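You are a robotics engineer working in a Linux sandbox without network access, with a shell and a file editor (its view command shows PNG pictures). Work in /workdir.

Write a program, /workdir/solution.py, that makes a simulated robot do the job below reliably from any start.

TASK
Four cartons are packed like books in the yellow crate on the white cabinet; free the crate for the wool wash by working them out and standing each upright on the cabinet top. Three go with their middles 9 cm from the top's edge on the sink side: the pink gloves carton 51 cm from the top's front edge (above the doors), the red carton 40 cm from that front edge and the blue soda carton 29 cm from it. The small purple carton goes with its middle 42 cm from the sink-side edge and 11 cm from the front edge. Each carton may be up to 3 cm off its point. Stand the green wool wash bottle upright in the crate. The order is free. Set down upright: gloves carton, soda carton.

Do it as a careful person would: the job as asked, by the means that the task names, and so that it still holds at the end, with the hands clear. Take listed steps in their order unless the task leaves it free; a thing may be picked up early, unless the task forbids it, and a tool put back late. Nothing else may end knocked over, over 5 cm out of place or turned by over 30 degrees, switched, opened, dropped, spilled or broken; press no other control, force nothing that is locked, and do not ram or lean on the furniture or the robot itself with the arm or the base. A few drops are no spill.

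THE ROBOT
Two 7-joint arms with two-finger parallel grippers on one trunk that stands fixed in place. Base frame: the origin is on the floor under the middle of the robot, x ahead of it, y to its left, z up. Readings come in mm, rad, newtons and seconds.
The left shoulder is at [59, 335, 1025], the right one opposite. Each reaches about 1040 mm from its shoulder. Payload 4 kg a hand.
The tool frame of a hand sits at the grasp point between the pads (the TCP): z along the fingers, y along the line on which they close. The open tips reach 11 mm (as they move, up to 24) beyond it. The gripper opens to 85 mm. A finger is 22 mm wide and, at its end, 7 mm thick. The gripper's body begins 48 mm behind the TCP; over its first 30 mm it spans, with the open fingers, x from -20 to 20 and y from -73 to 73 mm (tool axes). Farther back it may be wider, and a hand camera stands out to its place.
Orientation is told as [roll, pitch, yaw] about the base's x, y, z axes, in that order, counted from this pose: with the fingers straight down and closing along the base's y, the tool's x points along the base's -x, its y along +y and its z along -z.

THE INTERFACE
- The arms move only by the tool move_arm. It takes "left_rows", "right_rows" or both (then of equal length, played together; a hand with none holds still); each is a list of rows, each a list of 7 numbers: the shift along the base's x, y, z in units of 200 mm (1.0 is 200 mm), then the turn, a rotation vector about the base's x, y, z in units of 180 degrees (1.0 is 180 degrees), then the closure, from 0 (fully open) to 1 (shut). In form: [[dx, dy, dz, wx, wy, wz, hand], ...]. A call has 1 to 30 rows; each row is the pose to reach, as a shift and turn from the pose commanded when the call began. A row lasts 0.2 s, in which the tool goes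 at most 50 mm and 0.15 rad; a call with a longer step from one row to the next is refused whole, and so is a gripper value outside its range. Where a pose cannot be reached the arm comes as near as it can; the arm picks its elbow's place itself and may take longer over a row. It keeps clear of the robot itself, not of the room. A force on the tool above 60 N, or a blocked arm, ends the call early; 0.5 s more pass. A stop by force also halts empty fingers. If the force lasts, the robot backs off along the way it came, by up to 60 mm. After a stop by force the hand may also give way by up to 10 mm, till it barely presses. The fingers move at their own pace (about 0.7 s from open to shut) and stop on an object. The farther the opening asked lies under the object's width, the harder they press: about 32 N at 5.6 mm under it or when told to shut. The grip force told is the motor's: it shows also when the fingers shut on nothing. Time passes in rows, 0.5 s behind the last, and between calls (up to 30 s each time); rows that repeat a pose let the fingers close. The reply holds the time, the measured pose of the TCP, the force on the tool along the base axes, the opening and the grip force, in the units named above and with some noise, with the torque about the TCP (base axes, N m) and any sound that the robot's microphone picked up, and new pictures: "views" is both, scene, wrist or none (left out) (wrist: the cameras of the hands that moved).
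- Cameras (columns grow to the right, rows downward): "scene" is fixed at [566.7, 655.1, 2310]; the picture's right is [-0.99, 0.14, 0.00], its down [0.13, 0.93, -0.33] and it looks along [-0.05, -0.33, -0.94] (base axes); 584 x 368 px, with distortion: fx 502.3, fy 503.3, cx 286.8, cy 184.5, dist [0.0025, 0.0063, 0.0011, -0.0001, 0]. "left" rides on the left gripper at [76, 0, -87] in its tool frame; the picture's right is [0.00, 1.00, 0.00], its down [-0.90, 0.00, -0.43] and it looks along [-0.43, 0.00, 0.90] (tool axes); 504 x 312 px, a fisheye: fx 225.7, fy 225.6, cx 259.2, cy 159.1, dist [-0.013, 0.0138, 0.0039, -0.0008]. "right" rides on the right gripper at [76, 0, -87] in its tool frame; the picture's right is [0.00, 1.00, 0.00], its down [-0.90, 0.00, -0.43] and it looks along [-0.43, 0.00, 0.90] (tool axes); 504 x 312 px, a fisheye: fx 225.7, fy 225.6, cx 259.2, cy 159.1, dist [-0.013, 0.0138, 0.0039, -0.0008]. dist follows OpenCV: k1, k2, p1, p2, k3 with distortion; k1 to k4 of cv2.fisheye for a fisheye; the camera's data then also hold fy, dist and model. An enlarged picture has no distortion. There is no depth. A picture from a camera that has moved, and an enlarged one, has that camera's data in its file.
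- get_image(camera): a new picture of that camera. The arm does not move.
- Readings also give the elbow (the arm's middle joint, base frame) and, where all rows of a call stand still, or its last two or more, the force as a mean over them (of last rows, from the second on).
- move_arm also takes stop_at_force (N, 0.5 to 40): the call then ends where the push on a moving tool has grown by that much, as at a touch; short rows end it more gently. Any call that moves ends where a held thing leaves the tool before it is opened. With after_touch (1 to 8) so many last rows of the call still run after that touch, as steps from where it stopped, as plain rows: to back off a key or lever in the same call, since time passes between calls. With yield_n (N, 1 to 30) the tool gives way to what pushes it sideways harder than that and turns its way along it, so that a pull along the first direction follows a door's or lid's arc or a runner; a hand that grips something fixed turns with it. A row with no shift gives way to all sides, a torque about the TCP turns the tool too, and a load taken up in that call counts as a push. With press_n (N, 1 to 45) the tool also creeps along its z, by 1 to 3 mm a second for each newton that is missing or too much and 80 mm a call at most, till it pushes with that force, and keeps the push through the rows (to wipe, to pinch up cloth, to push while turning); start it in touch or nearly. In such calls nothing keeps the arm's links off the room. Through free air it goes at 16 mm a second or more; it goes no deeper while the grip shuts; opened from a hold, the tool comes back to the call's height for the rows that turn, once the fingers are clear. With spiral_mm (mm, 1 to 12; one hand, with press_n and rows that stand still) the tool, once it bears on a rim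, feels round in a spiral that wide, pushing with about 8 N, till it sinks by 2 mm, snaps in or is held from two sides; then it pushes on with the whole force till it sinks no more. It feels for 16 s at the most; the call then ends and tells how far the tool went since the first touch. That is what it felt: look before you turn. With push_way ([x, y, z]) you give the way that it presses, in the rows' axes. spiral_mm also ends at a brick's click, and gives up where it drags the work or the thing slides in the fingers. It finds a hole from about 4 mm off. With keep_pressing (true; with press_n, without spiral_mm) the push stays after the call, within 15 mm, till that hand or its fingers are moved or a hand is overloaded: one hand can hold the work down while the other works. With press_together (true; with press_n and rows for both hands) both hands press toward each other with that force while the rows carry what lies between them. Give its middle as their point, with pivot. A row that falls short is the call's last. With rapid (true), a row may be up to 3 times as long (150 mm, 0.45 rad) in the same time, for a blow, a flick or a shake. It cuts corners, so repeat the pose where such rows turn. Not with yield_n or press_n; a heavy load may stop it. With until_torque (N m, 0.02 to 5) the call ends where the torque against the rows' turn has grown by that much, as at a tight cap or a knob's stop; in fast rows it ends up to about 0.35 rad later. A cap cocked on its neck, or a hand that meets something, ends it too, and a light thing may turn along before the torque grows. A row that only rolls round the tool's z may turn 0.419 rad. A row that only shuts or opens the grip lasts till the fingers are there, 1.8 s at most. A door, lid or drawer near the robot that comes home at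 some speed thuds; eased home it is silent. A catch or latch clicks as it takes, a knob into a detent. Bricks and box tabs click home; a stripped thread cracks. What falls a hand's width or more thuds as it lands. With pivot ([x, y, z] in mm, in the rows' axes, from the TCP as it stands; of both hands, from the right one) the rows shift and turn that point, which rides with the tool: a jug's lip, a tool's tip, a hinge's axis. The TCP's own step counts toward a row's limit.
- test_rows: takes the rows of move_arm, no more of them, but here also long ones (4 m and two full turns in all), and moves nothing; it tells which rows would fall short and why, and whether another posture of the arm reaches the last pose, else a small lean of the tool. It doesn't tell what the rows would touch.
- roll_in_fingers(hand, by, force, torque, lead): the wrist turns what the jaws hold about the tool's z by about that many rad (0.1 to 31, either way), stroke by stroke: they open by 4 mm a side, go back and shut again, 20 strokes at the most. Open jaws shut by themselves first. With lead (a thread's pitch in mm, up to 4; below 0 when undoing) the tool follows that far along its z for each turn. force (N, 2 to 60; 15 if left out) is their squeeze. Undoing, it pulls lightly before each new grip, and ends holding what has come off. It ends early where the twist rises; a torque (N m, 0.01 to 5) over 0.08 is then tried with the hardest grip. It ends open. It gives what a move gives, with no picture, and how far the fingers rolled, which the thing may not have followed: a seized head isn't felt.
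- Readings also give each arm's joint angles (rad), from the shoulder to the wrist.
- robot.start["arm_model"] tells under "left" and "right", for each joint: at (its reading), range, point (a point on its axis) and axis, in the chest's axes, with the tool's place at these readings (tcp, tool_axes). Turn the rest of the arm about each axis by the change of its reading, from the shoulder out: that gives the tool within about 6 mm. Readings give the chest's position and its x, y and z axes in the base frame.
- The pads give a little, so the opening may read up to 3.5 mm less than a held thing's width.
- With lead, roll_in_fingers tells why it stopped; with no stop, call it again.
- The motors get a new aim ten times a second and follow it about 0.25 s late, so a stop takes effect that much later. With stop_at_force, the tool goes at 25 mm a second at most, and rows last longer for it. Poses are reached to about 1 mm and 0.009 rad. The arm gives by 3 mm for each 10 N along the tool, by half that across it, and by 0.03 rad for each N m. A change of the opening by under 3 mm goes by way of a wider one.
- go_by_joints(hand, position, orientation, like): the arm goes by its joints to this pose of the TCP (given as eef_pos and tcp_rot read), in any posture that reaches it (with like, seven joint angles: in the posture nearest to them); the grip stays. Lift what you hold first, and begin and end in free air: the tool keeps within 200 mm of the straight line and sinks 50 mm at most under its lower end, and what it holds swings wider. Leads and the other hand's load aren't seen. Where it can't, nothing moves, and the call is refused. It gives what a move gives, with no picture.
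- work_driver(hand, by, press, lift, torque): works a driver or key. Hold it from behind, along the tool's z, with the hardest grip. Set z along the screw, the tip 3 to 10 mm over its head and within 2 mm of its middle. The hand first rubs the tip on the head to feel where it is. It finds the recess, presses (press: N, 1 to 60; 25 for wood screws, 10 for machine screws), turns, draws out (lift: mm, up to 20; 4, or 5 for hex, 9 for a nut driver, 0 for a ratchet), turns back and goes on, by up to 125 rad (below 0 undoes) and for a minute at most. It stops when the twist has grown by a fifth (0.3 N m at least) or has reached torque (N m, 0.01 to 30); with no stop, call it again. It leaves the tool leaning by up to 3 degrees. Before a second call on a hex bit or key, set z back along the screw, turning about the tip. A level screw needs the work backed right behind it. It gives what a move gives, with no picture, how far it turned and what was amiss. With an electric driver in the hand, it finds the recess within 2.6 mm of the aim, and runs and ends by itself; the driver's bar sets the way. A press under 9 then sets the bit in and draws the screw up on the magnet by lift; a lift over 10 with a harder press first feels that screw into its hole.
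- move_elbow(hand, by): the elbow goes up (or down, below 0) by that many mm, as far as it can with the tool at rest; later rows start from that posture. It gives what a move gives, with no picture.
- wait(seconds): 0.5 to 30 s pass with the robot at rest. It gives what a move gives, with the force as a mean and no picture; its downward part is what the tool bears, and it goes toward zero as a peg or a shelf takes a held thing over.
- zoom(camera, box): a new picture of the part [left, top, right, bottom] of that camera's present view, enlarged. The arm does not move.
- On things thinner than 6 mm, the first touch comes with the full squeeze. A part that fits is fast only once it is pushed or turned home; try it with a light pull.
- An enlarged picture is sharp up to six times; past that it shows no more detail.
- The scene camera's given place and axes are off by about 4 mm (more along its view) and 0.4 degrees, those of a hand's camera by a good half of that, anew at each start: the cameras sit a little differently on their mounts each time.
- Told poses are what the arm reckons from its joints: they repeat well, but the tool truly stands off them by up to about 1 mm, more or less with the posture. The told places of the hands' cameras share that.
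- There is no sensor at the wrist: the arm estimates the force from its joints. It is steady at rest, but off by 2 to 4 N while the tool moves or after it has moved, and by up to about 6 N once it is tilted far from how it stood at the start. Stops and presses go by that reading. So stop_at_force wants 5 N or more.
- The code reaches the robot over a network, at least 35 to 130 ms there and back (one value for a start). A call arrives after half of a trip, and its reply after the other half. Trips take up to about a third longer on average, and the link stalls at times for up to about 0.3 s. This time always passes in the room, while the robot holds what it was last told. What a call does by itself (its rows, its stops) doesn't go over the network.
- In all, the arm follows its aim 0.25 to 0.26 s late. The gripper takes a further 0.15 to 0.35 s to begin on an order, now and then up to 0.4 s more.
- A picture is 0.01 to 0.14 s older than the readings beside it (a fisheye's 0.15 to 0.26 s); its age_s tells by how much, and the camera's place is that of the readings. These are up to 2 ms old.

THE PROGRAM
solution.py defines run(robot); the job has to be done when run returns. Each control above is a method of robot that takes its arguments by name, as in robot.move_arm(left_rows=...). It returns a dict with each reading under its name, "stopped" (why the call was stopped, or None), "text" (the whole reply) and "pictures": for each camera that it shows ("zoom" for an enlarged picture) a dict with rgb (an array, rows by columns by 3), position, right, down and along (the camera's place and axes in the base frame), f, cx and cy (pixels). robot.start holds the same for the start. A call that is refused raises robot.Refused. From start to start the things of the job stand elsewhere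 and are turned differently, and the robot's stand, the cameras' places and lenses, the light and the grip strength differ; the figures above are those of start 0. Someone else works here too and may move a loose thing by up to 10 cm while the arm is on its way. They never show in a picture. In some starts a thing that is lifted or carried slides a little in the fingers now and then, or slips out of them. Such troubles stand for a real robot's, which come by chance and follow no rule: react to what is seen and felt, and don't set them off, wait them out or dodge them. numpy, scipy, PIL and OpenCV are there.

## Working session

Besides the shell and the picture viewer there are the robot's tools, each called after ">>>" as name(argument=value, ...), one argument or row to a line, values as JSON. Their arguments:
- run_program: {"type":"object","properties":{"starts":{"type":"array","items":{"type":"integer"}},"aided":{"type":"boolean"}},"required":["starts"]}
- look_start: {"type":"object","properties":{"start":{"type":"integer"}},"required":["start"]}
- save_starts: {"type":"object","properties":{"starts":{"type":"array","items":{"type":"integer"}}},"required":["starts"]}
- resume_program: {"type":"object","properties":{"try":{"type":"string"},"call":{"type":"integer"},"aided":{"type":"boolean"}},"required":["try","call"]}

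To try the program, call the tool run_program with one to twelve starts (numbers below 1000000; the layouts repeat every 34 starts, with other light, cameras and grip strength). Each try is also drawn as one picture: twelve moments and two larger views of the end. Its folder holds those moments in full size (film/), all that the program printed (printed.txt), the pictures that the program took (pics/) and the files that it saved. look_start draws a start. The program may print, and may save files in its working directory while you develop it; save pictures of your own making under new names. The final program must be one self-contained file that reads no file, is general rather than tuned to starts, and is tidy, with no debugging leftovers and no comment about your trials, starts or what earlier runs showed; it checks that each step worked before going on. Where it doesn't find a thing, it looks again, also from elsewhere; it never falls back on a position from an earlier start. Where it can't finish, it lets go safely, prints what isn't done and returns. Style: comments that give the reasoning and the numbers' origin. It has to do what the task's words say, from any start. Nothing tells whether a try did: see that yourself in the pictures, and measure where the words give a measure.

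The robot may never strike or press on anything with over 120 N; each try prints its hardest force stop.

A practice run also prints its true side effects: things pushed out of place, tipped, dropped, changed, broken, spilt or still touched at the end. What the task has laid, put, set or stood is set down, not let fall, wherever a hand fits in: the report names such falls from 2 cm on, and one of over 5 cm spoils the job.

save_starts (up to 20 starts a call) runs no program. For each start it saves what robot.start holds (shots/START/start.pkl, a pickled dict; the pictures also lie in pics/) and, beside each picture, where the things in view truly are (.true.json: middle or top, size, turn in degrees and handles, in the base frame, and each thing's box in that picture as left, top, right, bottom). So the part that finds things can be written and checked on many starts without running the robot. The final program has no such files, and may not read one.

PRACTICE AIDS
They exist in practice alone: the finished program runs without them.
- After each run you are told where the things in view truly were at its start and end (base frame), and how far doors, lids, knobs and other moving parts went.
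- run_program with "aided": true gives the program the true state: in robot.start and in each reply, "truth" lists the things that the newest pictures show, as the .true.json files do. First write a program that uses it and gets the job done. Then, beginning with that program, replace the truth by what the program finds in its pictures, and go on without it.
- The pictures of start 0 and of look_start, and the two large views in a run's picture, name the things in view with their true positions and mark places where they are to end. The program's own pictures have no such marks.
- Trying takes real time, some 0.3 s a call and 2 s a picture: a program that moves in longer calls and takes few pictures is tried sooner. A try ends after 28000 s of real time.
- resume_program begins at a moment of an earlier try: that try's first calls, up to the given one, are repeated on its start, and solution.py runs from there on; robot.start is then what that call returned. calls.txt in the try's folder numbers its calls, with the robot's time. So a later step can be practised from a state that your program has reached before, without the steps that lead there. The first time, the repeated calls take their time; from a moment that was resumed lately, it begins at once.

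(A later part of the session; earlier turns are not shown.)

```bash
cd /workdir && cat src/e_arm.py src/f_eyes.py src/g_grip.py
```

```text
# ------------------------------------------------------------------ the arms

ZERO_AXES = np.diag([-1.0, 1.0, -1.0])     # the tool's axes where tcp_rot reads zero
FULL_GAP = 85.0
# Strides in mm a row. The turn per row is a fifth of that in degrees: 7 at most, of 8.6 allowed.
TRAVEL, CARRY, CAREFUL, FEELING = 35.0, 24.0, 12.0, 4.0


def strides(pose, corners, stride, slow_below):
    """The rows' poses on a way through corners, at half stride round each and below a height."""
    poses = []
    for corner in corners:
        start, change, done = pose, corner - pose, 0.0
        length = max(np.linalg.norm(change[:3]), 5 * np.linalg.norm(change[3:]))
        while done < length and np.abs(change).max() > 1:
            slow = done == 0 or done > length - stride or pose[2] < slow_below
            done = min(done + (stride / 2 if slow else stride), length)
            pose = start + change * done / length
            poses.append(pose)
    return np.array(poses)


class Arm:
    """One arm: its readings, and its moves along poses."""

    def __init__(self, robot, readings, side):
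        self.robot, self.readings, self.side = robot, readings, side
        self.model = robot.start["arm_model"][side]
        self.shoulder = np.add(readings["chest position"], self.model["point"][1])
        self.asked = FULL_GAP      # the opening that every row repeats

    def read(self, name):
        return np.array(self.readings[f"{self.side}_{name}"], float)

    @property
    def axes(self):
        return Rotation.from_euler("xyz", self.read("tcp_rot")).as_matrix() @ ZERO_AXES

    @property
    def pose(self):
        axes = self.axes
        angles = np.arctan2([axes[0, 1], axes[2, 0]], [-axes[1, 1], -axes[2, 2]])
        return np.append(self.read("eef_pos"), np.degrees(angles))

    def body(self):
        """The hand and both links, as something that is in the way."""
        hand = hand_balls(FULL_GAP)
        middles, elbow = self.read("eef_pos") + hand[:, :3] @ self.axes.T, self.read("elbow")
        links = [np.linspace(middles[-1], elbow, 6), np.linspace(elbow, self.shoulder, 8)]
        return Balls(np.vstack([middles, *links]), np.append(hand[:, 3], [55] * 14))

    def own(self, pose):
        """A pose that is given for the left arm, mirrored if this is the right one."""
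        return np.array(pose, float) * (1 if self.side == "left" else [1, -1, 1, -1, 1])

    def is_at(self, pose):
        return np.linalg.norm((self.pose - pose) * SWING) < 15

    def rows(self, shifts, turns):
        """The argument for move_arm, from shifts in mm and rotation vectors in rad."""
        closure = np.full(len(shifts), 1 - self.asked / FULL_GAP)
        rows = np.column_stack([shifts / 200, turns / np.pi, closure])
        return {f"{self.side}_rows": rows.tolist()}

    def rows_to(self, poses):
        return self.rows(poses[:, :3] - self.read("eef_pos"),
                         Rotation.from_matrix(tool_axes(poses) @ self.axes.T).as_rotvec())

    def play(self, rows, **options):
        """One call of move_arm. Returns why it was stopped, or None."""
        try:
            self.readings.update(self.robot.move_arm(**rows, **options))
        except self.robot.Refused as refusal:
            raise Stuck(f"a move was refused: {refusal}") from refusal
        return self.readings["stopped"]

    def can_follow(self, corners):
        """Whether the arm's joints allow the whole path, starting from where it is."""
        reply = self.robot.test_rows(**self.rows_to(np.array(corners[:30])))
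        return "would fall short" not in reply["text"]

    def follow(self, corners, stride, slow_below=0.0, **options):
        """Goes through the poses. Returns why it was stopped, or None."""
        poses = strides(self.pose, corners, stride, slow_below)
        for first in range(0, len(poses), 30):
            part = poses[first:first + 30]
            stopped = self.play(self.rows_to(part), **options)
            if stopped:
                return stopped
            lag = part[-1:, :3] - self.read("eef_pos")
            if "stop_at_force" in options and np.linalg.norm(lag) > 5:
                # The stretched arm is so soft that it can be held up before the force has grown.
                return self.play(self.rows(-lag, 0 * lag)) or "the tool was held up"
            if not self.is_at(part[-1]):
                raise Stuck(f"the {self.side} arm did not get to where it was sent")
        return None

    def go(self, corners, stride=TRAVEL):
        """A move through free air, on which no stop is expected."""
        stopped = self.follow(corners, stride)
        if stopped:
            raise Stuck(stopped)

    def set_gap(self, gap):
        self.asked = gap
        self.play(self.rows(np.zeros((1, 3)), np.zeros((1, 3))))

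    def holds(self, thing):
        """Empty fingers go on to the opening asked, and there the motor's force falls away."""
        return (self.read("finger_gap") > grip_width(thing) - 3.5
                and self.read("gripper_force") > 2.5)

    def unfold(self):
        """From the start, with the fingers down: up, and the camera round to the far side."""
        still, shares = np.zeros((12, 3)), np.linspace(0, 1, 13)[1:, None]
        # 1220 mm is above all that stands near the front edge.
        rise = max(1220 - self.read("eef_pos")[2], 0)
        # The half turn goes the way that brings the last joint back toward its middle.
        roll = -np.pi * np.sign(self.model["axis"][6][2] * self.read("joint angles")[6])
        stopped = (self.play(self.rows(shares[1::2] * rise * UP, still[1::2]))
                   or self.play(self.rows(still, shares * roll * UP)))
        if stopped:
            raise Stuck(stopped)

    def swing_to(self, pose, posture):
        """Goes by the joints, for high poses only. Unlike rows, this ends in a known posture."""
        orientation = Rotation.from_matrix(tool_axes(pose) @ ZERO_AXES).as_euler("xyz")
        try:
            self.readings.update(self.robot.go_by_joints(
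                hand=self.side, position=pose[:3].tolist(), orientation=orientation.tolist(),
                like=posture))
        except self.robot.Refused:
            self.go([pose])
        if not self.is_at(pose):
            raise Stuck(f"the {self.side} arm did not get to where it was sent")


# ------------------------------------------------- keeping the model up to date

class Unsure(Stuck):
    """Trouble that may come from a wrong model of the room, and so calls for a new look round."""


def convincing(evidence, thing):
    """Whether enough of a fitted thing shows its colour, and little of it plain background."""
    support = evidence.support(thing)
    return support.shown > 0.2 and support.denied < 0.35


class Eyes:
    """Takes pictures and enters what they show into the world."""

    def __init__(self, robot, arms, world):
        self.robot, self.arms, self.world, self.things = robot, arms, world, world.things

    def look(self, *cameras):
        views = [View(self.robot.get_image(camera=name)["pictures"][name]) for name in cameras]
        for name, view in zip(cameras, views):
            view.hide([arm.body() for arm in self.arms if arm.side != name] + self.world.overhead())
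        return views

    def search(self, key, views, spots):
        """Looks for a thing standing on any of the spots. Returns whether it was found."""
        thing, others = self.things[key], self.world.others(key)
        evidence = Evidence(thing, views, others)
        turns = about_z(np.arange(0.0, 360 if thing.carton else 180, 30))
        fit = evidence.search(spots + thing.high[2] / 2 * UP, turns, others)
        found = convincing(evidence, fit)
        if found:
            self.things[key] = fit
        return found

    def find_room(self, views):
        """Finds the big things, then the top round the crate, then the wool wash on the top."""
        self.things.update(catalogue())
        within_reach = grid(np.arange(300, 1000, 30), np.arange(-450, 800, 30), TOP)
        # In glare the jug looks as pale as the ammonia, so each is sought with the other known.
        for key in ("jug", "ammonia", "jug", "crate"):
            if not self.search(key, views, within_reach):
                return False
        corner, turn, edges_shown = find_top(views, self.things["crate"])
        if edges_shown < 0.6:
            return False
        self.world.set_top(corner, turn)
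        for view in views:
            view.hide(self.world.overhead())
        return self.search("bottle", views, self.world.all_spots())

    def find_packed(self, keys, views):
        """Finds these cartons in the crate. Returns whether all were; if not, nothing changes."""
        crate, before = self.things["crate"], dict(self.things)
        inside = crate.place + grid(range(-60, 61, 15), range(-110, 111, 10), FLOOR) @ crate.turn.T
        self.things.update({key: catalogue()[key] for key in keys})
        found = all(self.search(key, views, inside) for key in keys)
        if not found:
            self.things.update(before)
        return found

    def locate(self, key, views):
        """Measures a thing from close by. If it isn't there, it is sought within 15 cm."""
        for attempt in range(2):
            thing = self.things[key]
            evidence = Evidence(thing, views, self.world.others(key), unhidden=thing.carton)
            fit = evidence.refine(thing, 6, 6, step=4, rounds=22).thing
            if convincing(evidence, fit):
                self.things[key] = fit
                return
            if attempt or not self.search(key, views, self.world.spots_round(thing.place, 150, 15)):
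                raise Unsure(f"the {thing.name} is not seen standing near its last place")

    def gone(self, key, views):
        """Whether a thing's place shows more background than its white print can account for."""
        thing = self.things[key]
        return Evidence(thing, views, self.world.others(key)).support(thing).denied > 0.65

    def fallen(self, key, views):
        """Whether a thing that was found standing fits better still as lying on its broad side."""
        thing = self.things[key]
        evidence = Evidence(thing, views, self.world.others(key))
        turns = about_z(np.arange(0, 360, 30)) @ Rotation.from_rotvec([np.pi / 2, 0, 0]).as_matrix()
        spots = self.world.spots_round(thing.place, 200, 25) + thing.size[1] / 2 * UP
        lying, standing = (evidence.agreement(fit.place[None], fit.turn[None], 6)
                           for fit in (evidence.search(spots, turns), thing))
        return lying[0] > standing[0]

    def notice_moves(self, views, busy=None):
        """Follows the free-standing things that are clearly no longer where they were.

        White labels look like background too, so a new place must explain clearly more colour.
        """
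        packed = self.world.packed()
        for key in [key for key in self.things if key != busy and key not in packed]:
            thing = self.things[key]
            evidence = Evidence(thing, views, self.world.others(key))
            # Which end of a carton is the white one may not have shown yet.
            old = max((evidence.support(thing.at(thing.place, about_z(half) @ thing.turn))
                       for half in (0.0, 180.0)), key=lambda support: support.area)
            spots = thing.place + grid(range(-120, 121, 20), range(-120, 121, 20), 0)
            if old.denied < 0.2 or not self.search(key, views, spots):
                continue
            fit = self.things[key]
            shift = np.linalg.norm(fit.place - thing.place)
            if shift < 25 or evidence.support(fit).area < 1.25 * old.area:
                self.things[key] = thing
            elif key == "crate":     # the cartons in it have gone along
                turn = about_z(wrap(fit.yaw - thing.yaw, 180))
                for inner in packed:
                    carton = self.things[inner]
                    self.things[inner] = carton.at(fit.place + turn @ (carton.place - thing.place),
                                                   turn @ carton.turn)


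# ------------------------------------------------------------ a thing in the hand

class Grip:
    """Moves a held thing together with its model, and watches that it stays in the fingers."""

    def __init__(self, arm, key, eyes):
        self.arm, self.key, self.eyes, self.world = arm, key, eyes, eyes.world
        self.lost = False
        self.taken, self.taken_at = self.thing, arm.pose
        self.imprint = Imprint(self.thing, *eyes.look(arm.side)) if self.thing.carton else None

    @property
    def thing(self):
        return self.world.things[self.key]

    @property
    def height(self):
        """How far the thing's lowest point is above what lies under it."""
        return probe_points(self.thing)[:, 2].min() - self.world.floor_at(self.thing.place)

    def slide(self):
        """Measures how far a carton has moved in the fingers, and moves its model with it.

        The bottle's plain round neck shows nothing of the kind; for it the finger gap has to do.
        """
        expected = carried(self.taken, self.taken_at, self.arm.pose)
        if self.imprint:
            self.world.things[self.key] = self.imprint.find(expected, self.arm.axes[:, 1],
                                                            *self.eyes.look(self.arm.side))
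        return np.linalg.norm(self.thing.top - expected.top)

    def carry(self, corners, stride, slow_below=0.0, **options):
        """Takes the thing through the poses. Returns whether a touch it felt for ended the move."""
        hold = self.arm.pose
        try:
            stopped = self.arm.follow(corners, stride, slow_below, **options) or ""
        finally:
            self.world.things[self.key] = carried(self.thing, hold, self.arm.pose)
        if "left the tool" in stopped or not self.arm.holds(self.thing):
            self.lost = True
            raise Stuck(f"the {self.thing.name} slipped out of the fingers")
        if "blocked" in stopped:     # perhaps too heavy this far out: draw it in further next time
            self.thing.weight += 1.0
        if stopped and not options:
            raise Stuck(stopped)
        return bool(stopped)

    def haul(self, route):
        """Carries the thing along a route. If it slips out from under 100 mm it can still land
        upright, but only if it isn't moving fast; so the pace is halved there."""
        self.carry(route, CARRY, slow_below=self.arm.pose[2] - self.height + 100)

    def route_to(self, aim, other_arm):
        """The path to above the aim's best spot."""
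        cost, release = self.world.release(self.key, self.arm.side, self.arm.pose, aim)
        route = self.world.carry_route(self.key, self.arm.side, self.arm.pose, release, other_arm)
        if not np.isfinite(cost) or route is None:
            raise Stuck(f"no clear way for the {self.thing.name}")
        return route

    def lift(self, route):
        """Slides the thing to under the route's start if need be, and tries the grip with a short
        lift, from which the thing can still be put back."""
        hold, rise = self.arm.pose, route[0, 2] - self.arm.pose[2]
        under = route[0] - rise * RISE
        corners = [under + min(rise, 40) * RISE]
        if np.linalg.norm((under - hold)[:2]) > 2:
            corners[:0] = hold + EASING * RISE, under + EASING * RISE
        self.carry(corners, CAREFUL)
        if self.slide() > 9 or self.thing.lean > 6:
            raise Stuck(f"the {self.thing.name} has slid in the fingers")

    def set_down(self):
        """Lowers the thing until it is felt to stand."""
        if self.height > 35:
            self.carry([self.arm.pose - (self.height - 25) * RISE], CARRY)
        for force in (6, 9):       # a stop in mid-air may be the drift of the force reading
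            way = max(self.height, 0) + 10
            touched = self.carry([self.arm.pose - way * RISE], FEELING, stop_at_force=force)
            if touched and self.height < 5:
                return
        if self.height > 5:        # felt early: it has slid down in the fingers, or met something
            self.slide()
        if self.height > 15:
            raise Stuck(f"something is under the {self.thing.name}")

    def put_anywhere(self, other_arm):
        """After trouble: stands the thing straight down if it is low, else on the nearest free
        spot. If no spot will do, it is at least lowered onto what is under it."""
        failed = []
        for elsewhere in (self.height > 50, True, True, False):
            if self.lost or self.height <= 5:
                return
            try:
                if elsewhere:
                    self.haul(self.route_to(self.world.anywhere_near(self.key, failed), other_arm))
                return self.set_down()
            except Stuck:
                failed.append(self.thing.place)
```

```bash
cd /workdir && cat src/h_job.py
```

```text
# ------------------------------------------------------------------- the job

# Pairs of poses above everything on the cabinet, from which the hands' cameras survey it.
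VIEWPOINTS = np.array([[[400, 330, 1260, -20, 35], [400, -240, 1260, 15, 35]],
                       [[430, 330, 1340, -25, 68], [430, -240, 1300, 25, 68]],
                       [[400, 520, 1340, -35, 60], [420, -40, 1330, 5, 60]],
                       [[420, 120, 1330, -5, 60], [400, -440, 1310, 35, 60]]], float)
READY = [500, 40, 1300, -25, 45]     # where the left arm begins each piece of work
# Joint angles, the same for both arms: drawn back, and ready; each with the elbow up.
# Rows let the elbow wander, and joints 1 and 3 would wind up to their ends without a fresh start.
DRAWN_BACK = [0.2, -0.3, 0, 1.6, -0.2, 1.3, 0.3]
READY_POSTURE = [0.85, 0.05, 0, 1.3, 0.2, 1.05, -0.3]

# The opening asked lies this far under a thing's width. 4.6 mm gives about 15 N, which the three
# light cartons bear uncrushed; the soda and the bottle weigh 1 kg each and get the full grip.
SQUEEZE = {"pink": 4.6, "red": 4.6, "purple": 4.6, "blue": 8.0, "bottle": 8.0}
SAFE_DEPTH = 26.0     # a carton may slide some 15 mm in the fingers; its grip should outlast that
MOST_TRIES = 6


class Job:
    def __init__(self, robot):
        readings = dict(robot.start)
        self.arms = {side: Arm(robot, readings, side) for side in ("left", "right")}
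        self.world = World({side: arm.shoulder for side, arm in self.arms.items()})
        self.things = self.world.things
        self.eyes = Eyes(robot, self.arms.values(), self.world)
        self.tried = {key: [] for key in ORDER}     # the plans of the attempts so far

    # ---- moving the empty hands

    def other(self, arm):
        return next(other for other in self.arms.values() if other is not arm)

    def travel(self, arm, pose):
        route = self.world.free_route(arm.side, arm.asked, arm.pose, pose, self.other(arm).body())
        if route is None:
            raise Stuck(f"no clear way for the {arm.side} arm")
        arm.go(route[1:])

    def swing(self, arm, pose, posture):
        """Goes to a high pose by the joints, after rising clear of the things on a planned path."""
        if arm.pose[2] < 1250 or arm.pose[0] > READY[0] + 20:
            self.travel(arm, arm.own(READY))
        arm.swing_to(pose, posture)

    def park(self, arm):
        """Puts an arm beside the work and in front of it, its camera toward the cabinet."""
        middle = self.world.top.place[1] + 210       # between the row of cartons and the purple one
        aside = np.clip(410 + middle * np.sign(arm.shoulder[1]), 330, 560)
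        pose = arm.own([330, aside, 1300, -25, 55])
        if not arm.is_at(pose):
            self.swing(arm, pose, DRAWN_BACK)

    def park_both(self):
        """The hand that is further in draws back first."""
        for arm in sorted(self.arms.values(), key=lambda arm: -arm.pose[0]):
            self.park(arm)

    def make_ready(self, arm):
        self.park(self.other(arm))
        self.swing(arm, arm.own(READY), READY_POSTURE)

    # ---- looking for things

    def look_round(self):
        """Takes both hands from viewpoint to viewpoint, and yields all the views so far."""
        views = []
        for number, poses in enumerate(VIEWPOINTS):
            # The hand that goes further out moves first and makes room for the other.
            moves = sorted(zip(self.arms.values(), poses), key=lambda move: -abs(move[1][1]))
            for arm, pose in moves:
                arm.swing_to(pose, DRAWN_BACK)
            views += self.eyes.look("left", "right")
            if number:
                views += self.eyes.look("scene")
                yield views

    def look_into_crate(self, views):
        """The cartons hide each other from afar, so a hand looks at them from above."""
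        crate = self.things["crate"]
        arm = self.arms["right" if crate.place[1] < 100 else "left"]
        self.make_ready(arm)
        for offset in ([-50, 0, 290], [-70, -60, 300], [-70, 60, 300]):
            self.travel(arm, np.append(crate.place + offset, [0, 35]))
            views = views + self.eyes.look(arm.side)
            if self.eyes.find_packed(self.world.packed(), views):
                return
        raise Stuck("the cartons were not all found in the crate")

    def survey(self):
        for arm in self.arms.values():
            arm.unfold()
        for views in self.look_round():
            if self.eyes.find_room(views):
                return self.look_into_crate(views)
        raise Stuck("the cabinet top and the things on it were not all found")

    def find_again(self, key):
        """Searches the whole top for a thing, and checks the places of the others on the way."""
        self.park_both()
        for views in self.look_round():
            self.eyes.notice_moves(views, key)
            found = self.eyes.search(key, views, self.world.all_spots())
            if found and not self.eyes.fallen(key, views):
                return
        self.things[key] = catalogue()[key]
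        raise Stuck(f"the {self.things[key].name} is not seen standing anywhere")

    # ---- moving one thing

    def choose(self, key, aim):
        """The best plan with clear paths that the joints allow, and the way to its look pose."""
        def cost(plan):
            """A plan like one that has been tried before counts as worse."""
            return plan.cost + sum(3 * ramp(np.abs(plan.grasp - old.grasp)[3:].sum(), 15, 0)
                                   for old in self.tried[key] if old.side == plan.side)

        thing, arm = self.things[key], None
        for plan in sorted(self.world.plans(key, aim), key=cost)[:12]:
            if arm is not self.arms[plan.side]:
                arm = self.arms[plan.side]
                self.make_ready(arm)
            body = self.other(arm).body()
            carry = self.world.carry_route(key, arm.side, plan.grasp, plan.release, body)
            if carry is None:
                continue
            look_pose = self.world.look_pose(key, arm.side, plan.grasp)
            way_in = self.world.free_route(arm.side, open_width(thing), arm.pose, look_pose, body)
            if way_in is None:
                continue
            if arm.can_follow([*way_in[1:], plan.grasp, *carry, plan.release]):
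                return plan, way_in[1:]
        raise Unsure(f"no clear way to move the {thing.name}")

    def unchanged(self, before):
        """Whether all things are so near their former poses that a plan for those still holds."""
        return all(np.linalg.norm(thing.place - before[key].place) < 12
                   and (not thing.carton or abs(wrap(thing.yaw - before[key].yaw, 180)) < 10)
                   for key, thing in self.things.items())

    def approach(self, key, aim):
        """Brings an open hand to the stand-off, looking on the way. Returns the arm and plan."""
        for _ in range(4):
            plan, way_in = self.choose(key, aim)
            arm, planned_for = self.arms[plan.side], dict(self.things)
            arm.asked = open_width(self.things[key])
            arm.go(way_in)
            views = self.eyes.look(arm.side)
            self.eyes.notice_moves(views + self.eyes.look(self.other(arm).side, "scene"), key)
            self.eyes.locate(key, views)
            if self.unchanged(planned_for):
                thing = self.things[key]
                arm.go([stand_off(thing, grasp_pose(thing, *plan.grasp[3:], plan.depth))], CARRY)
                self.eyes.locate(key, views + self.eyes.look(arm.side))
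                if self.unchanged(planned_for):
                    return arm, plan
        raise Stuck(f"the {self.things[key].name} does not stay put")

    def grasp(self, arm, key, way, depth):
        """Goes in at this heading and tilt, feeling for anything in the way, and takes hold."""
        thing = self.things[key]
        pose = grasp_pose(thing, *way, depth)
        for force in (8, 12):      # the force reading drifts by some newtons: one stop may be false
            if not arm.follow([pose], FEELING + 1, stop_at_force=force):
                break
        # A finger may come to rest on a neighbour's edge; no matter, if the grip is deep enough.
        spare = depth - SAFE_DEPTH if thing.carton else 0
        if np.linalg.norm(arm.pose[:3] - pose[:3]) > max(spare, 6):
            raise Stuck(f"the fingers met something on the way to the {thing.name}")
        arm.set_gap(grip_width(thing) - SQUEEZE[key])
        if not arm.holds(thing) or arm.read("finger_gap") > grip_width(thing) + 5:
            raise Unsure(f"the fingers did not close on the {thing.name} as expected")
        # The pads have centred the thing between them, and squared a carton.
        across = arm.axes[:, 1]
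        shift = across * (across @ (arm.pose[:3] - thing.top))
        twist = wrap(arm.pose[3] - thing.yaw, 180) if thing.carton else 0.0
        self.things[key] = thing.at(thing.place + shift, about_z(thing.yaw + twist))
        return Grip(arm, key, self.eyes)

    def loosen(self, grip, more):
        """Eases a carton that is held by its very top away from its neighbour, so that the fingers
        can go that much deeper, and opens them slimly. Returns whether that was possible."""
        arm, hold = grip.arm, grip.arm.pose
        shift = self.world.loosening(grip.key, arm.side, hold, more)
        if shift is None:
            return False
        if shift.any():
            grip.carry([hold + 6 * RISE, hold + shift + 6 * RISE], CAREFUL / 2)
            grip.set_down()
        arm.set_gap(grip_width(grip.thing) + 5)
        return True

    def deliver(self, grip, aim):
        """Lifts the thing, carries it over the aim, checks that all is as planned and lowers it."""
        other = self.other(grip.arm)
        route = grip.route_to(aim(), other.body())
        grip.lift(route)
        for _ in range(3):
            grip.haul(route)
            grip.slide()
            planned_for = dict(self.things)
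            self.eyes.notice_moves(self.eyes.look(other.side, "scene"), grip.key)
            if self.unchanged(planned_for):
                return grip.set_down()
            route = grip.route_to(aim(), other.body())
        raise Stuck(f"the place for the {grip.thing.name} does not stay clear")

    def let_go(self, arm, key):
        """Opens the fingers, draws the hand back and looks where the thing stands."""
        thing, pose = self.things[key], arm.pose
        # Between the cartons in the crate there is only room for a slim opening.
        arm.set_gap(grip_width(thing) + 5 if key in self.world.packed() else open_width(thing) - 6)
        self.things[key] = thing.at(np.append(thing.place[:2], self.world.floor_at(thing.place)),
                                    about_z(thing.yaw))
        arm.go([stand_off(thing, pose)], CAREFUL)
        views = self.eyes.look(arm.side)
        arm.go([self.world.look_pose(key, arm.side, pose)], CARRY)
        self.eyes.locate(key, views + self.eyes.look(arm.side))

    def move(self, key, aim):
        """Takes a thing and stands it where `aim()` says. Whatever happens, the hand ends empty."""
        arm, plan = self.approach(key, aim())
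        if key not in self.undone():     # the close look shows it in place after all
            return
        self.tried[key].append(plan)
        try:
            grip = self.grasp(arm, key, plan.grasp[3:], plan.depth)
            depth = full_depth(grip.thing, plan.grasp[4])
            if plan.depth < SAFE_DEPTH and self.loosen(grip, depth - plan.depth):
                grip = self.grasp(arm, key, arm.pose[3:], depth)
            try:
                self.deliver(grip, aim)
            except Stuck:
                grip.put_anywhere(self.other(arm).body())
                raise
        finally:
            self.let_go(arm, key)

    # ---- the whole

    def undone(self):
        return [key for key in ORDER if not self.world.in_place(key)]

    def stand_back(self):
        """Takes both hands clear and looks over the cabinet once more."""
        self.park_both()
        views = self.eyes.look("left", "right", "scene")
        self.eyes.notice_moves(views)
        for key in [key for key in ORDER if self.eyes.gone(key, views)]:
            self.find_again(key)

    def work(self):
        self.survey()
        tries = Counter()

        def open_steps():
            return [key for key in self.undone() if tries[key] < MOST_TRIES]

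        while open_steps():
            key, row = open_steps()[0], [key for key in open_steps() if key in ORDER[:3]]
            aim = partial(self.world.goal, key)
            if tries["bottle"] < MOST_TRIES / 2 and self.world.bottle_in_the_way(row):
                key, aim = "bottle", self.world.out_of_the_way
            tries[key] += 1
            try:
                self.move(key, aim)
            except Stuck as trouble:
                print(f"Trouble: {trouble}.")
                if isinstance(trouble, Unsure):
                    self.find_again(key)
                if key in self.world.packed():
                    self.look_into_crate([])
            if not open_steps():
                self.stand_back()


def run(robot):
    job = Job(robot)
    try:
        job.work()
    except (Stuck, robot.Refused) as trouble:
        print(f"Stopped: {trouble}.")
    left = [job.things[key].name for key in job.undone()]
    print(f"Not done: {', '.join(left)}." if left else
          "Done: the cartons stand at their points and the wool wash in the crate.")
```

```bash
cd /workdir && cat exp/drop2.py; cat dev.py; cat t_land.py; cat trouble.sh; cat build.sh; ls runs | tail -40
```

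```text
def _exp(robot):
    job=Job(robot); job.survey(); W=job.world
    key='pink'; rng=np.random.default_rng(int(W.things['crate'].place[0]*100))
    aim=lambda: Aim(W.on_top(130,470)[None]+grid((-20,0,20),(-20,0,20),0),np.zeros(9),None)
    conds=[(12,65),(4,65),(0,65),(12,22),(12,40)]; first=rng.integers(5); out=[]
    job.move(key,aim); home=job.things[key].place.copy()
    arm,plan=job.approach(key,aim()); way0=plan.grasp[3:]
    try:
      for n in range(15):
        stride,h=conds[(first+n)%5]
        arm.asked=open_width(job.things[key])
        arm.go([stand_off(job.things[key],grasp_pose(job.things[key],*way0,plan.depth))],CARRY)
        arm.go([grasp_pose(job.things[key],*way0,plan.depth)],CAREFUL); arm.set_gap(35.4)
        pose=arm.pose; way=arm.axes[:,1]*rng.choice([-1,1]); end=np.append(home[:2]+pose[:2]-job.things[key].place[:2],[pose[2]+h,*way0])
        if arm.follow([pose+h*RISE,end-np.append(way*stride*6,[0,0])],CARRY) or not arm.holds(job.things[key]): out.append('nat'); break
        rows=arm.rows(np.arange(1,7)[:,None]*stride*way,np.zeros((6,3))); k=int(rng.integers(2,6))
        R=rows[arm.side+'_rows']; R+= [list(R[-1]) for _ in range(3)]
        for r in R[k:k+2]: r[6]=1-41.5/85
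        arm.play(rows); g=arm.read('finger_gap'); arm.set_gap(60)
        arm.go([arm.pose+(80-h)*RISE],CAREFUL); job.eyes.look(arm.side,'scene')
        t=_T[key]; p=np.array(t['centre'][:2]); out.append('%d/%d%s:%s'%(stride,h,'c' if g>37 else '','X' if t['tilt']>20 else 'ok%d'%np.linalg.norm(p-home[:2])))
        if t['tilt']>20: break
        job.things[key]=job.things[key].at([*p,TOP],about_z(t['yaw']))
    finally: _bi.print(' '.join(out))
_run=_exp


# ================= development wrapper (not part of the final program) =================
import pickle as _pk, time as _tm, traceback as _tb, builtins as _bi
_N={'pink':'gloves box','red':'colour catcher box','blue':'washing soda box','purple':'moth sachet box','bottle':'wool wash bottle','crate':'can crate','ammonia':'ammonia bottle','jug':'bleach jug'}
_K={v:k for k,v in _N.items()}; _f=open('log.txt','w'); _L=[]; _T={}; _S={'clock':0,'tag':[]}
np.set_printoptions(precision=1,suppress=True,linewidth=250)
def _log(*a): _f.write('%5.1f '%_S['clock']+' '.join(str(x) for x in a)+'\n'); _f.flush()
def print(*a): _bi.print(*a); _log('PRINT',*a)
def _truth(r):
    for t in r.get('truth') or []:
        if t['name'] in _K and 'centre' in t: _T[_K[t['name']]]=dict(t,clock=r.get('clock',_S['clock']))
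class _Proxy:
    def __init__(s,r): s._r=r; s.start=r.start; s.Refused=r.Refused; _truth(r.start); s.n=0
    def __getattr__(s,name):
        def call(**kw):
            r=getattr(s._r,name)(**kw); s.n+=1; _S['clock']=r.get('clock',_S['clock']); _truth(r); tag='/'.join(_S['tag'])
            _L.append((tag,dict(r)))
            if name=='test_rows':
                if 'fall short' in r['text']: _log('#%d'%s.n,tag,'TEST',r['text'][:200])
            elif name not in('get_image',):
                h=kw.get('hand') or ('left' if 'left_rows' in kw else 'right'); R=Rotation.from_euler('xyz',r[h+'_tcp_rot']).as_matrix()@ZERO_AXES
                _log('#%d'%s.n,tag,h[0],len(kw.get(h+'_rows',[])),np.round(r[h+'_eef_pos']).astype(int),'%d/%d'%tuple(np.degrees(np.arctan2([R[0,1],R[2,0]],[-R[1,1],-R[2,2]])).round()),'F',np.round(r[h+'_wrist_force']).astype(int),'g',r[h+'_finger_gap'],r[h+'_gripper_force'],'q',np.round(r[h+'_joint angles'],1),(r['stopped'] or '')[16:70],r.get('heard',''))
            return r
        return call
def _err(job,k):
    th=job.things[k]; t=_T.get(k)
    if th.place is None: return k+' none'
    if t is None: return '%s at %s y%d'%(k,th.place.round(),th.yaw)
    yaw=t['yaw']+(90 if k=='crate' else 0); p=np.array(t['centre'],float)
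    if k=='bottle' and t['tilt']<20: p+=5*about_z(yaw)[:,0]+[0,0,17.5]
    e=th.middle-p
    return '%s err %s y%d lean %d/%d%s'%(k,e if k in GOALS or k=='bottle' else e[:2],wrap(th.yaw-yaw,180) if k!='ammonia' else 0,th.lean,t['tilt'],' OLD' if _S['clock']-t['clock']>4 else '')
def _wrap(cls,name,after=None):
    fn=getattr(cls,name)
    def w(self,*a,**k):
        key=getattr(self,'key',None) or next((x for x in a if isinstance(x,str)),None); _S['tag'].append(name if name!='move' else key)
        try:
            r=fn(self,*a,**k)
            if after: after(self,key,r,a)
            return r
        except Stuck as e: _log('   STUCK in',name,e); raise
        finally: _S['tag'].pop()
    setattr(cls,name,w)
_conv=convincing
def convincing(e,t): _S['sup']='sup %.2f den %.2f'%e.support(t)[:2]; return _conv(e,t)
for _n in('move','approach','park','make_ready','grasp','loosen','let_go','look_into_crate','stand_back','find_again'): _wrap(Job,_n)
for _n in('lift','set_down','put_anywhere'): _wrap(Grip,_n)
_nm=Eyes.notice_moves
def _notice(self,*a):
    b=dict(self.things); _nm(self,*a)
    for k in b:
        if self.things[k] is not b[k]: _log('   NOTICED',_err(self,k),'shift',(self.things[k].place-b[k].place).round())
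Eyes.notice_moves=_notice
_wrap(Eyes,'notice_moves')
_wrap(Eyes,'search',lambda j,k,r,a:'notice_moves' in _S['tag'] or _log('   search','/'.join(_S['tag'][-3:-1]),r,_err(j,k),_S['sup']))
_wrap(Eyes,'locate',lambda j,k,r,a:_log('   locate',_err(j,k),_S['sup'],'miss %d'%j.world.miss(k) if k in GOALS else ''))
_wrap(Eyes,'find_room',lambda j,k,r,a:_log('   top',j.world.top.place,'%.2f'%j.world.top.yaw))
_wrap(Job,'choose',lambda j,k,r,a:_log('   plan',r[0].side,'%.0f'%r[0].cost,r[0].grasp,'d%d'%r[0].depth,r[0].release))
_wrap(Grip,'slide',lambda g,k,r,a:_log('   slide %.1f'%r,_err(g.world,k)))
_run=run
def run(robot):
    try: _run(_Proxy(robot))
    except Exception: _log(_tb.format_exc()); _bi.print(_tb.format_exc()[-600:])
    _pk.dump(_L,open('log.pkl','wb'))
import pickle,glob,sys,lib,numpy as np; globals().update(lib.load('e'))
from data import *
np.set_printoptions(precision=0,suppress=True,linewidth=200)
for d in sorted(sum((glob.glob('runs/'+p) for p in sys.argv[1:]),[])):
    try: L=pickle.load(open(d+'/log.pkl','rb'))
    except Exception: continue
    last={}; prev={}
    for i,(tag,r) in enumerate(L):
        if 'clock' in r and 'left_eef_pos' in r and ('stopped' in r) and not r.get('pictures'): prev=dict(last)
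        last.update(r)
        if r.get('stopped') and 'left the tool' in r['stopped']:
            h='left' if '(left' in r['stopped'] else 'right'; k=tag.split('/')[0]
            if k not in N: continue
            p=np.array(r[h+'_eef_pos']); A=Rotation.from_euler('xyz',r[h+'_tcp_rot']).as_matrix()@ZERO_AXES; y=A[:,1]; F=np.array([np.cross(UP,y),y,UP])
            t=next((t for tg,rr in L[i+1:] for t in rr.get('truth') or [] if t['name']==N[k] and rr.get('pictures')),None)
            hd=np.degrees(np.arctan2(F[0,1],F[0,0])); z0=[np.array(rr[h+'_eef_pos'])[2] for tg,rr in L[:i] if tg==k+'/grasp' and h+'_eef_pos' in rr][-1]
            print(d[5:],k,tag.split('/')[-1],r['stopped'][8:20],'tilt %d'%np.degrees(np.arctan2(A[2,0],-A[2,2])),'up %d'%(p[2]-z0),'moved',F@(p-prev[h+'_eef_pos']),'grip %.0f'%prev[h+'_gripper_force'],'| lands',(F@(t['centre']-p))[:2],'z',t['centre'][2],'tilt',round(t['tilt']),'yaw',round(wrap(t['yaw']-hd,180)))
#!/bin/bash
# trouble.sh run before: log lines leading up to each first STUCK
f=runs/$1/log.txt; for n in $(grep -n "PRINT Trouble" $f | cut -d: -f1); do m=$(head -$n $f | awk '/PRINT/{s=0} /STUCK/{if(!s){s=1;l=NR}} END{print l}'); m=$(head -$((n-1)) $f | awk '/PRINT/{s=0} /STUCK/{if(!s){s=1;l=NR}} END{print l}'); sed -n "$((m-${2:-5})),$((m+${3:-0}))p" $f | sed 's/ q \[[^]]*\]//; s/  */ /g' | cut -c1-150; echo --; done
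#!/bin/bash
# build.sh [dev]: concatenates src into solution.py
cd /workdir; cat src/*.py > solution.py; [ "$1" = dev ] && cat dev.py >> solution.py; python3 -m py_compile solution.py && wc -l solution.py; rm -rf __pycache__
018_start214
018_start217
018_start218
018_start225
018_start229
018_start233
019_start0
019_start10
019_start11
019_start16
019_start2
019_start21
019_start28
019_start7
020_start10
020_start11
020_start16
020_start2
020_start21
020_start28
020_start32
020_start33
020_start43
020_start47
020_start7
020_start9
021_start240
021_start241
021_start242
021_start243
021_start244
021_start245
021_start246
021_start247
021_start248
021_start249
021_start250
021_start251
022_start241
022_start251
```

```bash
cd /workdir && python3 t_land.py 2>&1 | tail -60; ls runs/021_*251* runs/021_*251*/film; cat runs/021_*251*/calls.txt | tail -70 | cut -c1-200
```

```text
runs/021_start251:
calls.txt
film
film.png
pics
printed.txt
solution.py

runs/021_start251/film:
00_0s.png
01_23s.png
02_37s.png
03_58s.png
04_81s.png
05_92s.png
06_115s.png
07_139s.png
08_167s.png
09_198s.png
10_229s.png
11_260s.png
90 153.6 s move_arm
91 154.8 s move_arm
92 156.6 s move_arm
93 156.6 s get_image
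94 158.5 s move_arm
95 158.5 s get_image
96 162.1 s move_arm
97 164.0 s go_by_joints
98 165.3 s test_rows
99 167.5 s move_arm
100 167.6 s get_image
101 167.7 s get_image
102 167.8 s get_image
103 169.8 s move_arm
104 169.9 s get_image
105 173.0 s move_arm
106 175.0 s move_arm
107 175.1 s get_image
108 178.0 s move_arm
109 178.1 s get_image
110 184.3 s move_arm
111 184.4 s get_image
112 184.7 s get_image
113 184.8 s get_image
114 186.4 s move_arm
115 189.0 s move_arm
116 190.2 s move_arm
117 191.9 s move_arm
118 192.0 s get_image
119 193.8 s move_arm
120 193.9 s get_image
121 197.8 s move_arm
122 199.1 s go_by_joints
123 200.9 s test_rows
124 202.5 s move_arm
125 202.6 s get_image
126 202.7 s get_image
127 202.8 s get_image
128 205.7 s move_arm
129 205.9 s get_image
130 209.1 s move_arm
131 211.8 s move_arm
132 215.7 s move_arm
133 217.9 s move_arm
134 220.1 s move_arm
135 221.8 s move_arm
136 221.9 s get_image
137 223.6 s move_arm
138 223.6 s get_image
139 225.4 s move_arm
140 228.9 s go_by_joints
141 230.7 s go_by_joints
142 233.6 s go_by_joints
143 233.7 s get_image
144 233.8 s get_image
145 236.0 s go_by_joints
146 239.1 s go_by_joints
147 239.1 s get_image
148 239.2 s get_image
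149 239.4 s get_image
150 242.7 s go_by_joints
151 246.8 s go_by_joints
152 246.8 s get_image
153 246.9 s get_image
154 247.0 s get_image
155 254.1 s go_by_joints
156 259.7 s go_by_joints
157 259.8 s get_image
158 259.9 s get_image
159 260.0 s get_image
```

```bash
cd /workdir && python3 t_land.py '009*' '01[0-8]*' '020*' '022*' 2>&1 | tail -60; cat runs/021_start251/printed.txt | cut -c1-300
```

```text
Traceback (most recent call last):
  File "/workdir/t_land.py", line 16, in <module>
    hd=np.degrees(np.arctan2(F[0,1],F[0,0])); z0=[np.array(rr[h+'_eef_pos'])[2] for tg,rr in L[:i] if tg==k+'/grasp' and h+'_eef_pos' in rr][-1]
                                                 ~~~~~~~~~~~~~~~~~~~~~~~~~~~~~~~~~~~~~~~~~~~~~~~~~~~~~~~~~~~~~~~~~~~~~~~~~~~~~~~~~~~~~~~~~~~^^^^
IndexError: list index out of range
Trouble: the wool wash bottle is not seen standing near its last place.
Stopped: the wool wash bottle is not seen standing anywhere.
Not done: wool wash bottle.
```

View /workdir/runs/021_start251/film.png

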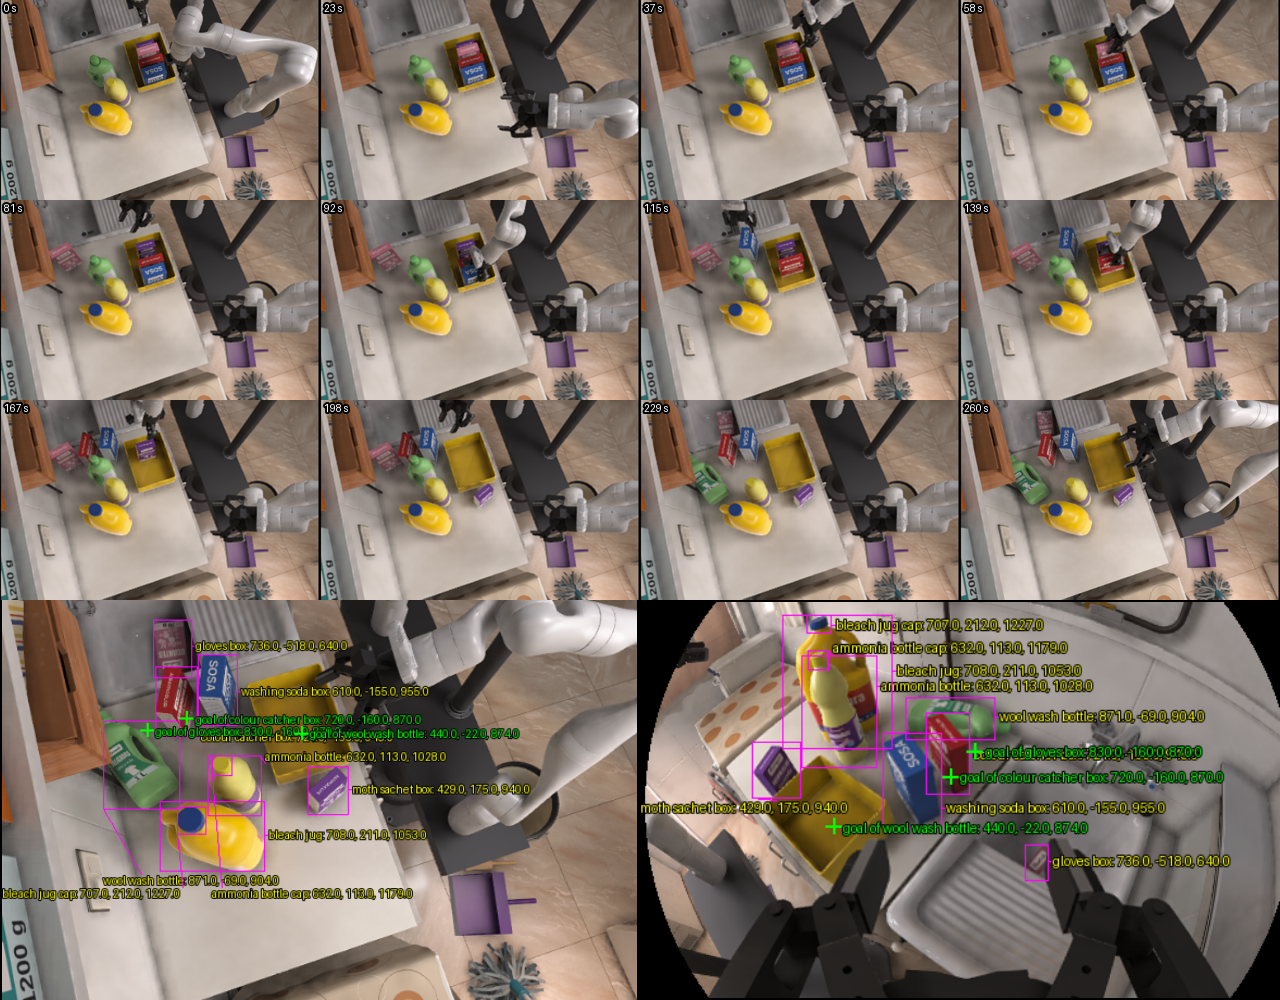

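```bash
cd /workdir && sed -i 's/if tg==k+.\/grasp. and h+._eef_pos. in rr\]\[-1\]/if tg==k+"\/grasp" and h+"_eef_pos" in rr][-1:] or [0]; z0=z0[0]/' t_land.py && python3 t_land.py '009*' '01[0-8]*' '020*' '022*' 2>&1 | tail -60
```

```text
009_start59 blue blue in row 5 (ri tilt 19 up 1067 moved [ 0.  1. 41.] grip 31 | lands [5. 1.] z 959.0 tilt 0 yaw -1
012_start70 bottle bottle in row 12 (r tilt 61 up 87 moved [-125.   12.   58.] grip 36 | lands [ 11. -24.] z 993.0 tilt 0 yaw -24
012_start93 bottle lift in row 4 (ri tilt 59 up 29 moved [-0. -1. 30.] grip 30 | lands [14.  5.] z 993.0 tilt 0 yaw -56
012_start96 bottle bottle in row 8 (ri tilt 60 up 133 moved [-61. -57. 103.] grip 33 | lands [88. 22.] z 904.0 tilt 91 yaw -30
015_start142 blue blue in row 7 (ri tilt 20 up 154 moved [ -0.  -0. 116.] grip 30 | lands [-0.  4.] z 959.0 tilt 0 yaw -1
015_start148 pink pink in row 30 (r tilt 39 up 52 moved [333. 136.  12.] grip 9 | lands [-12. -10.] z 960.0 tilt 0 yaw 0
015_start159 bottle lift in row 10 (r tilt 60 up 40 moved [-34.   6.  40.] grip 18 | lands [14. -3.] z 993.0 tilt 0 yaw 58
016_start188 pink pink in row 2 (ri tilt 40 up 47 moved [26. 12. -3.] grip 16 | lands [ 1. -2.] z 960.0 tilt 0 yaw 0
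016_start188 bottle bottle in row 9 (ri tilt 60 up 85 moved [-53. -51.  46.] grip 33 | lands [53. 50.] z 993.0 tilt 0 yaw 3
016_start190 bottle lift in row 5 (ri tilt 59 up 39 moved [ 0. -1. 39.] grip 19 | lands [ 3. -2.] z 993.0 tilt 0 yaw -28
018_start204 pink pink in row 7 (ri tilt 44 up 44 moved [ 66.  36. -35.] grip 11 | lands [-31. -18.] z 960.0 tilt 0 yaw -1
018_start209 purple purple in row 26 (l tilt 19 up 69 moved [ -61. -235.   29.] grip 10 | lands [ -8. -92.] z 890.0 tilt 90 yaw 1
018_start225 pink pink in row 8 (ri tilt 39 up 53 moved [69. 28. -9.] grip 20 | lands [-44. -20.] z 960.0 tilt 0 yaw -4
018_start229 pink pink in row 30 (r tilt 35 up 63 moved [237. 166.  23.] grip 13 | lands [-8. -6.] z 960.0 tilt 0 yaw -1
020_start2 bottle lift in row 5 (ri tilt 59 up 40 moved [ 0. -1. 40.] grip 18 | lands [7. 0.] z 993.0 tilt 0 yaw 51
020_start9 pink pink in row 30 (r tilt 40 up 85 moved [277. 169.  45.] grip 15 | lands [-13.  -9.] z 960.0 tilt 0 yaw 0
022_start241 purple lift in row 5 (ri tilt 9 up 40 moved [-0. -0. 40.] grip 14 | lands [0. 0.] z 944.0 tilt 0 yaw 0
022_start241 bottle lift in row 5 (ri tilt 59 up 40 moved [ 1. -0. 40.] grip 27 | lands [10.  8.] z 993.0 tilt 0 yaw -74
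022_start251 pink pink in row 30 (r tilt 39 up 69 moved [310. 182.  28.] grip 17 | lands [ 65. -25.] z 920.0 tilt 90 yaw 0
```

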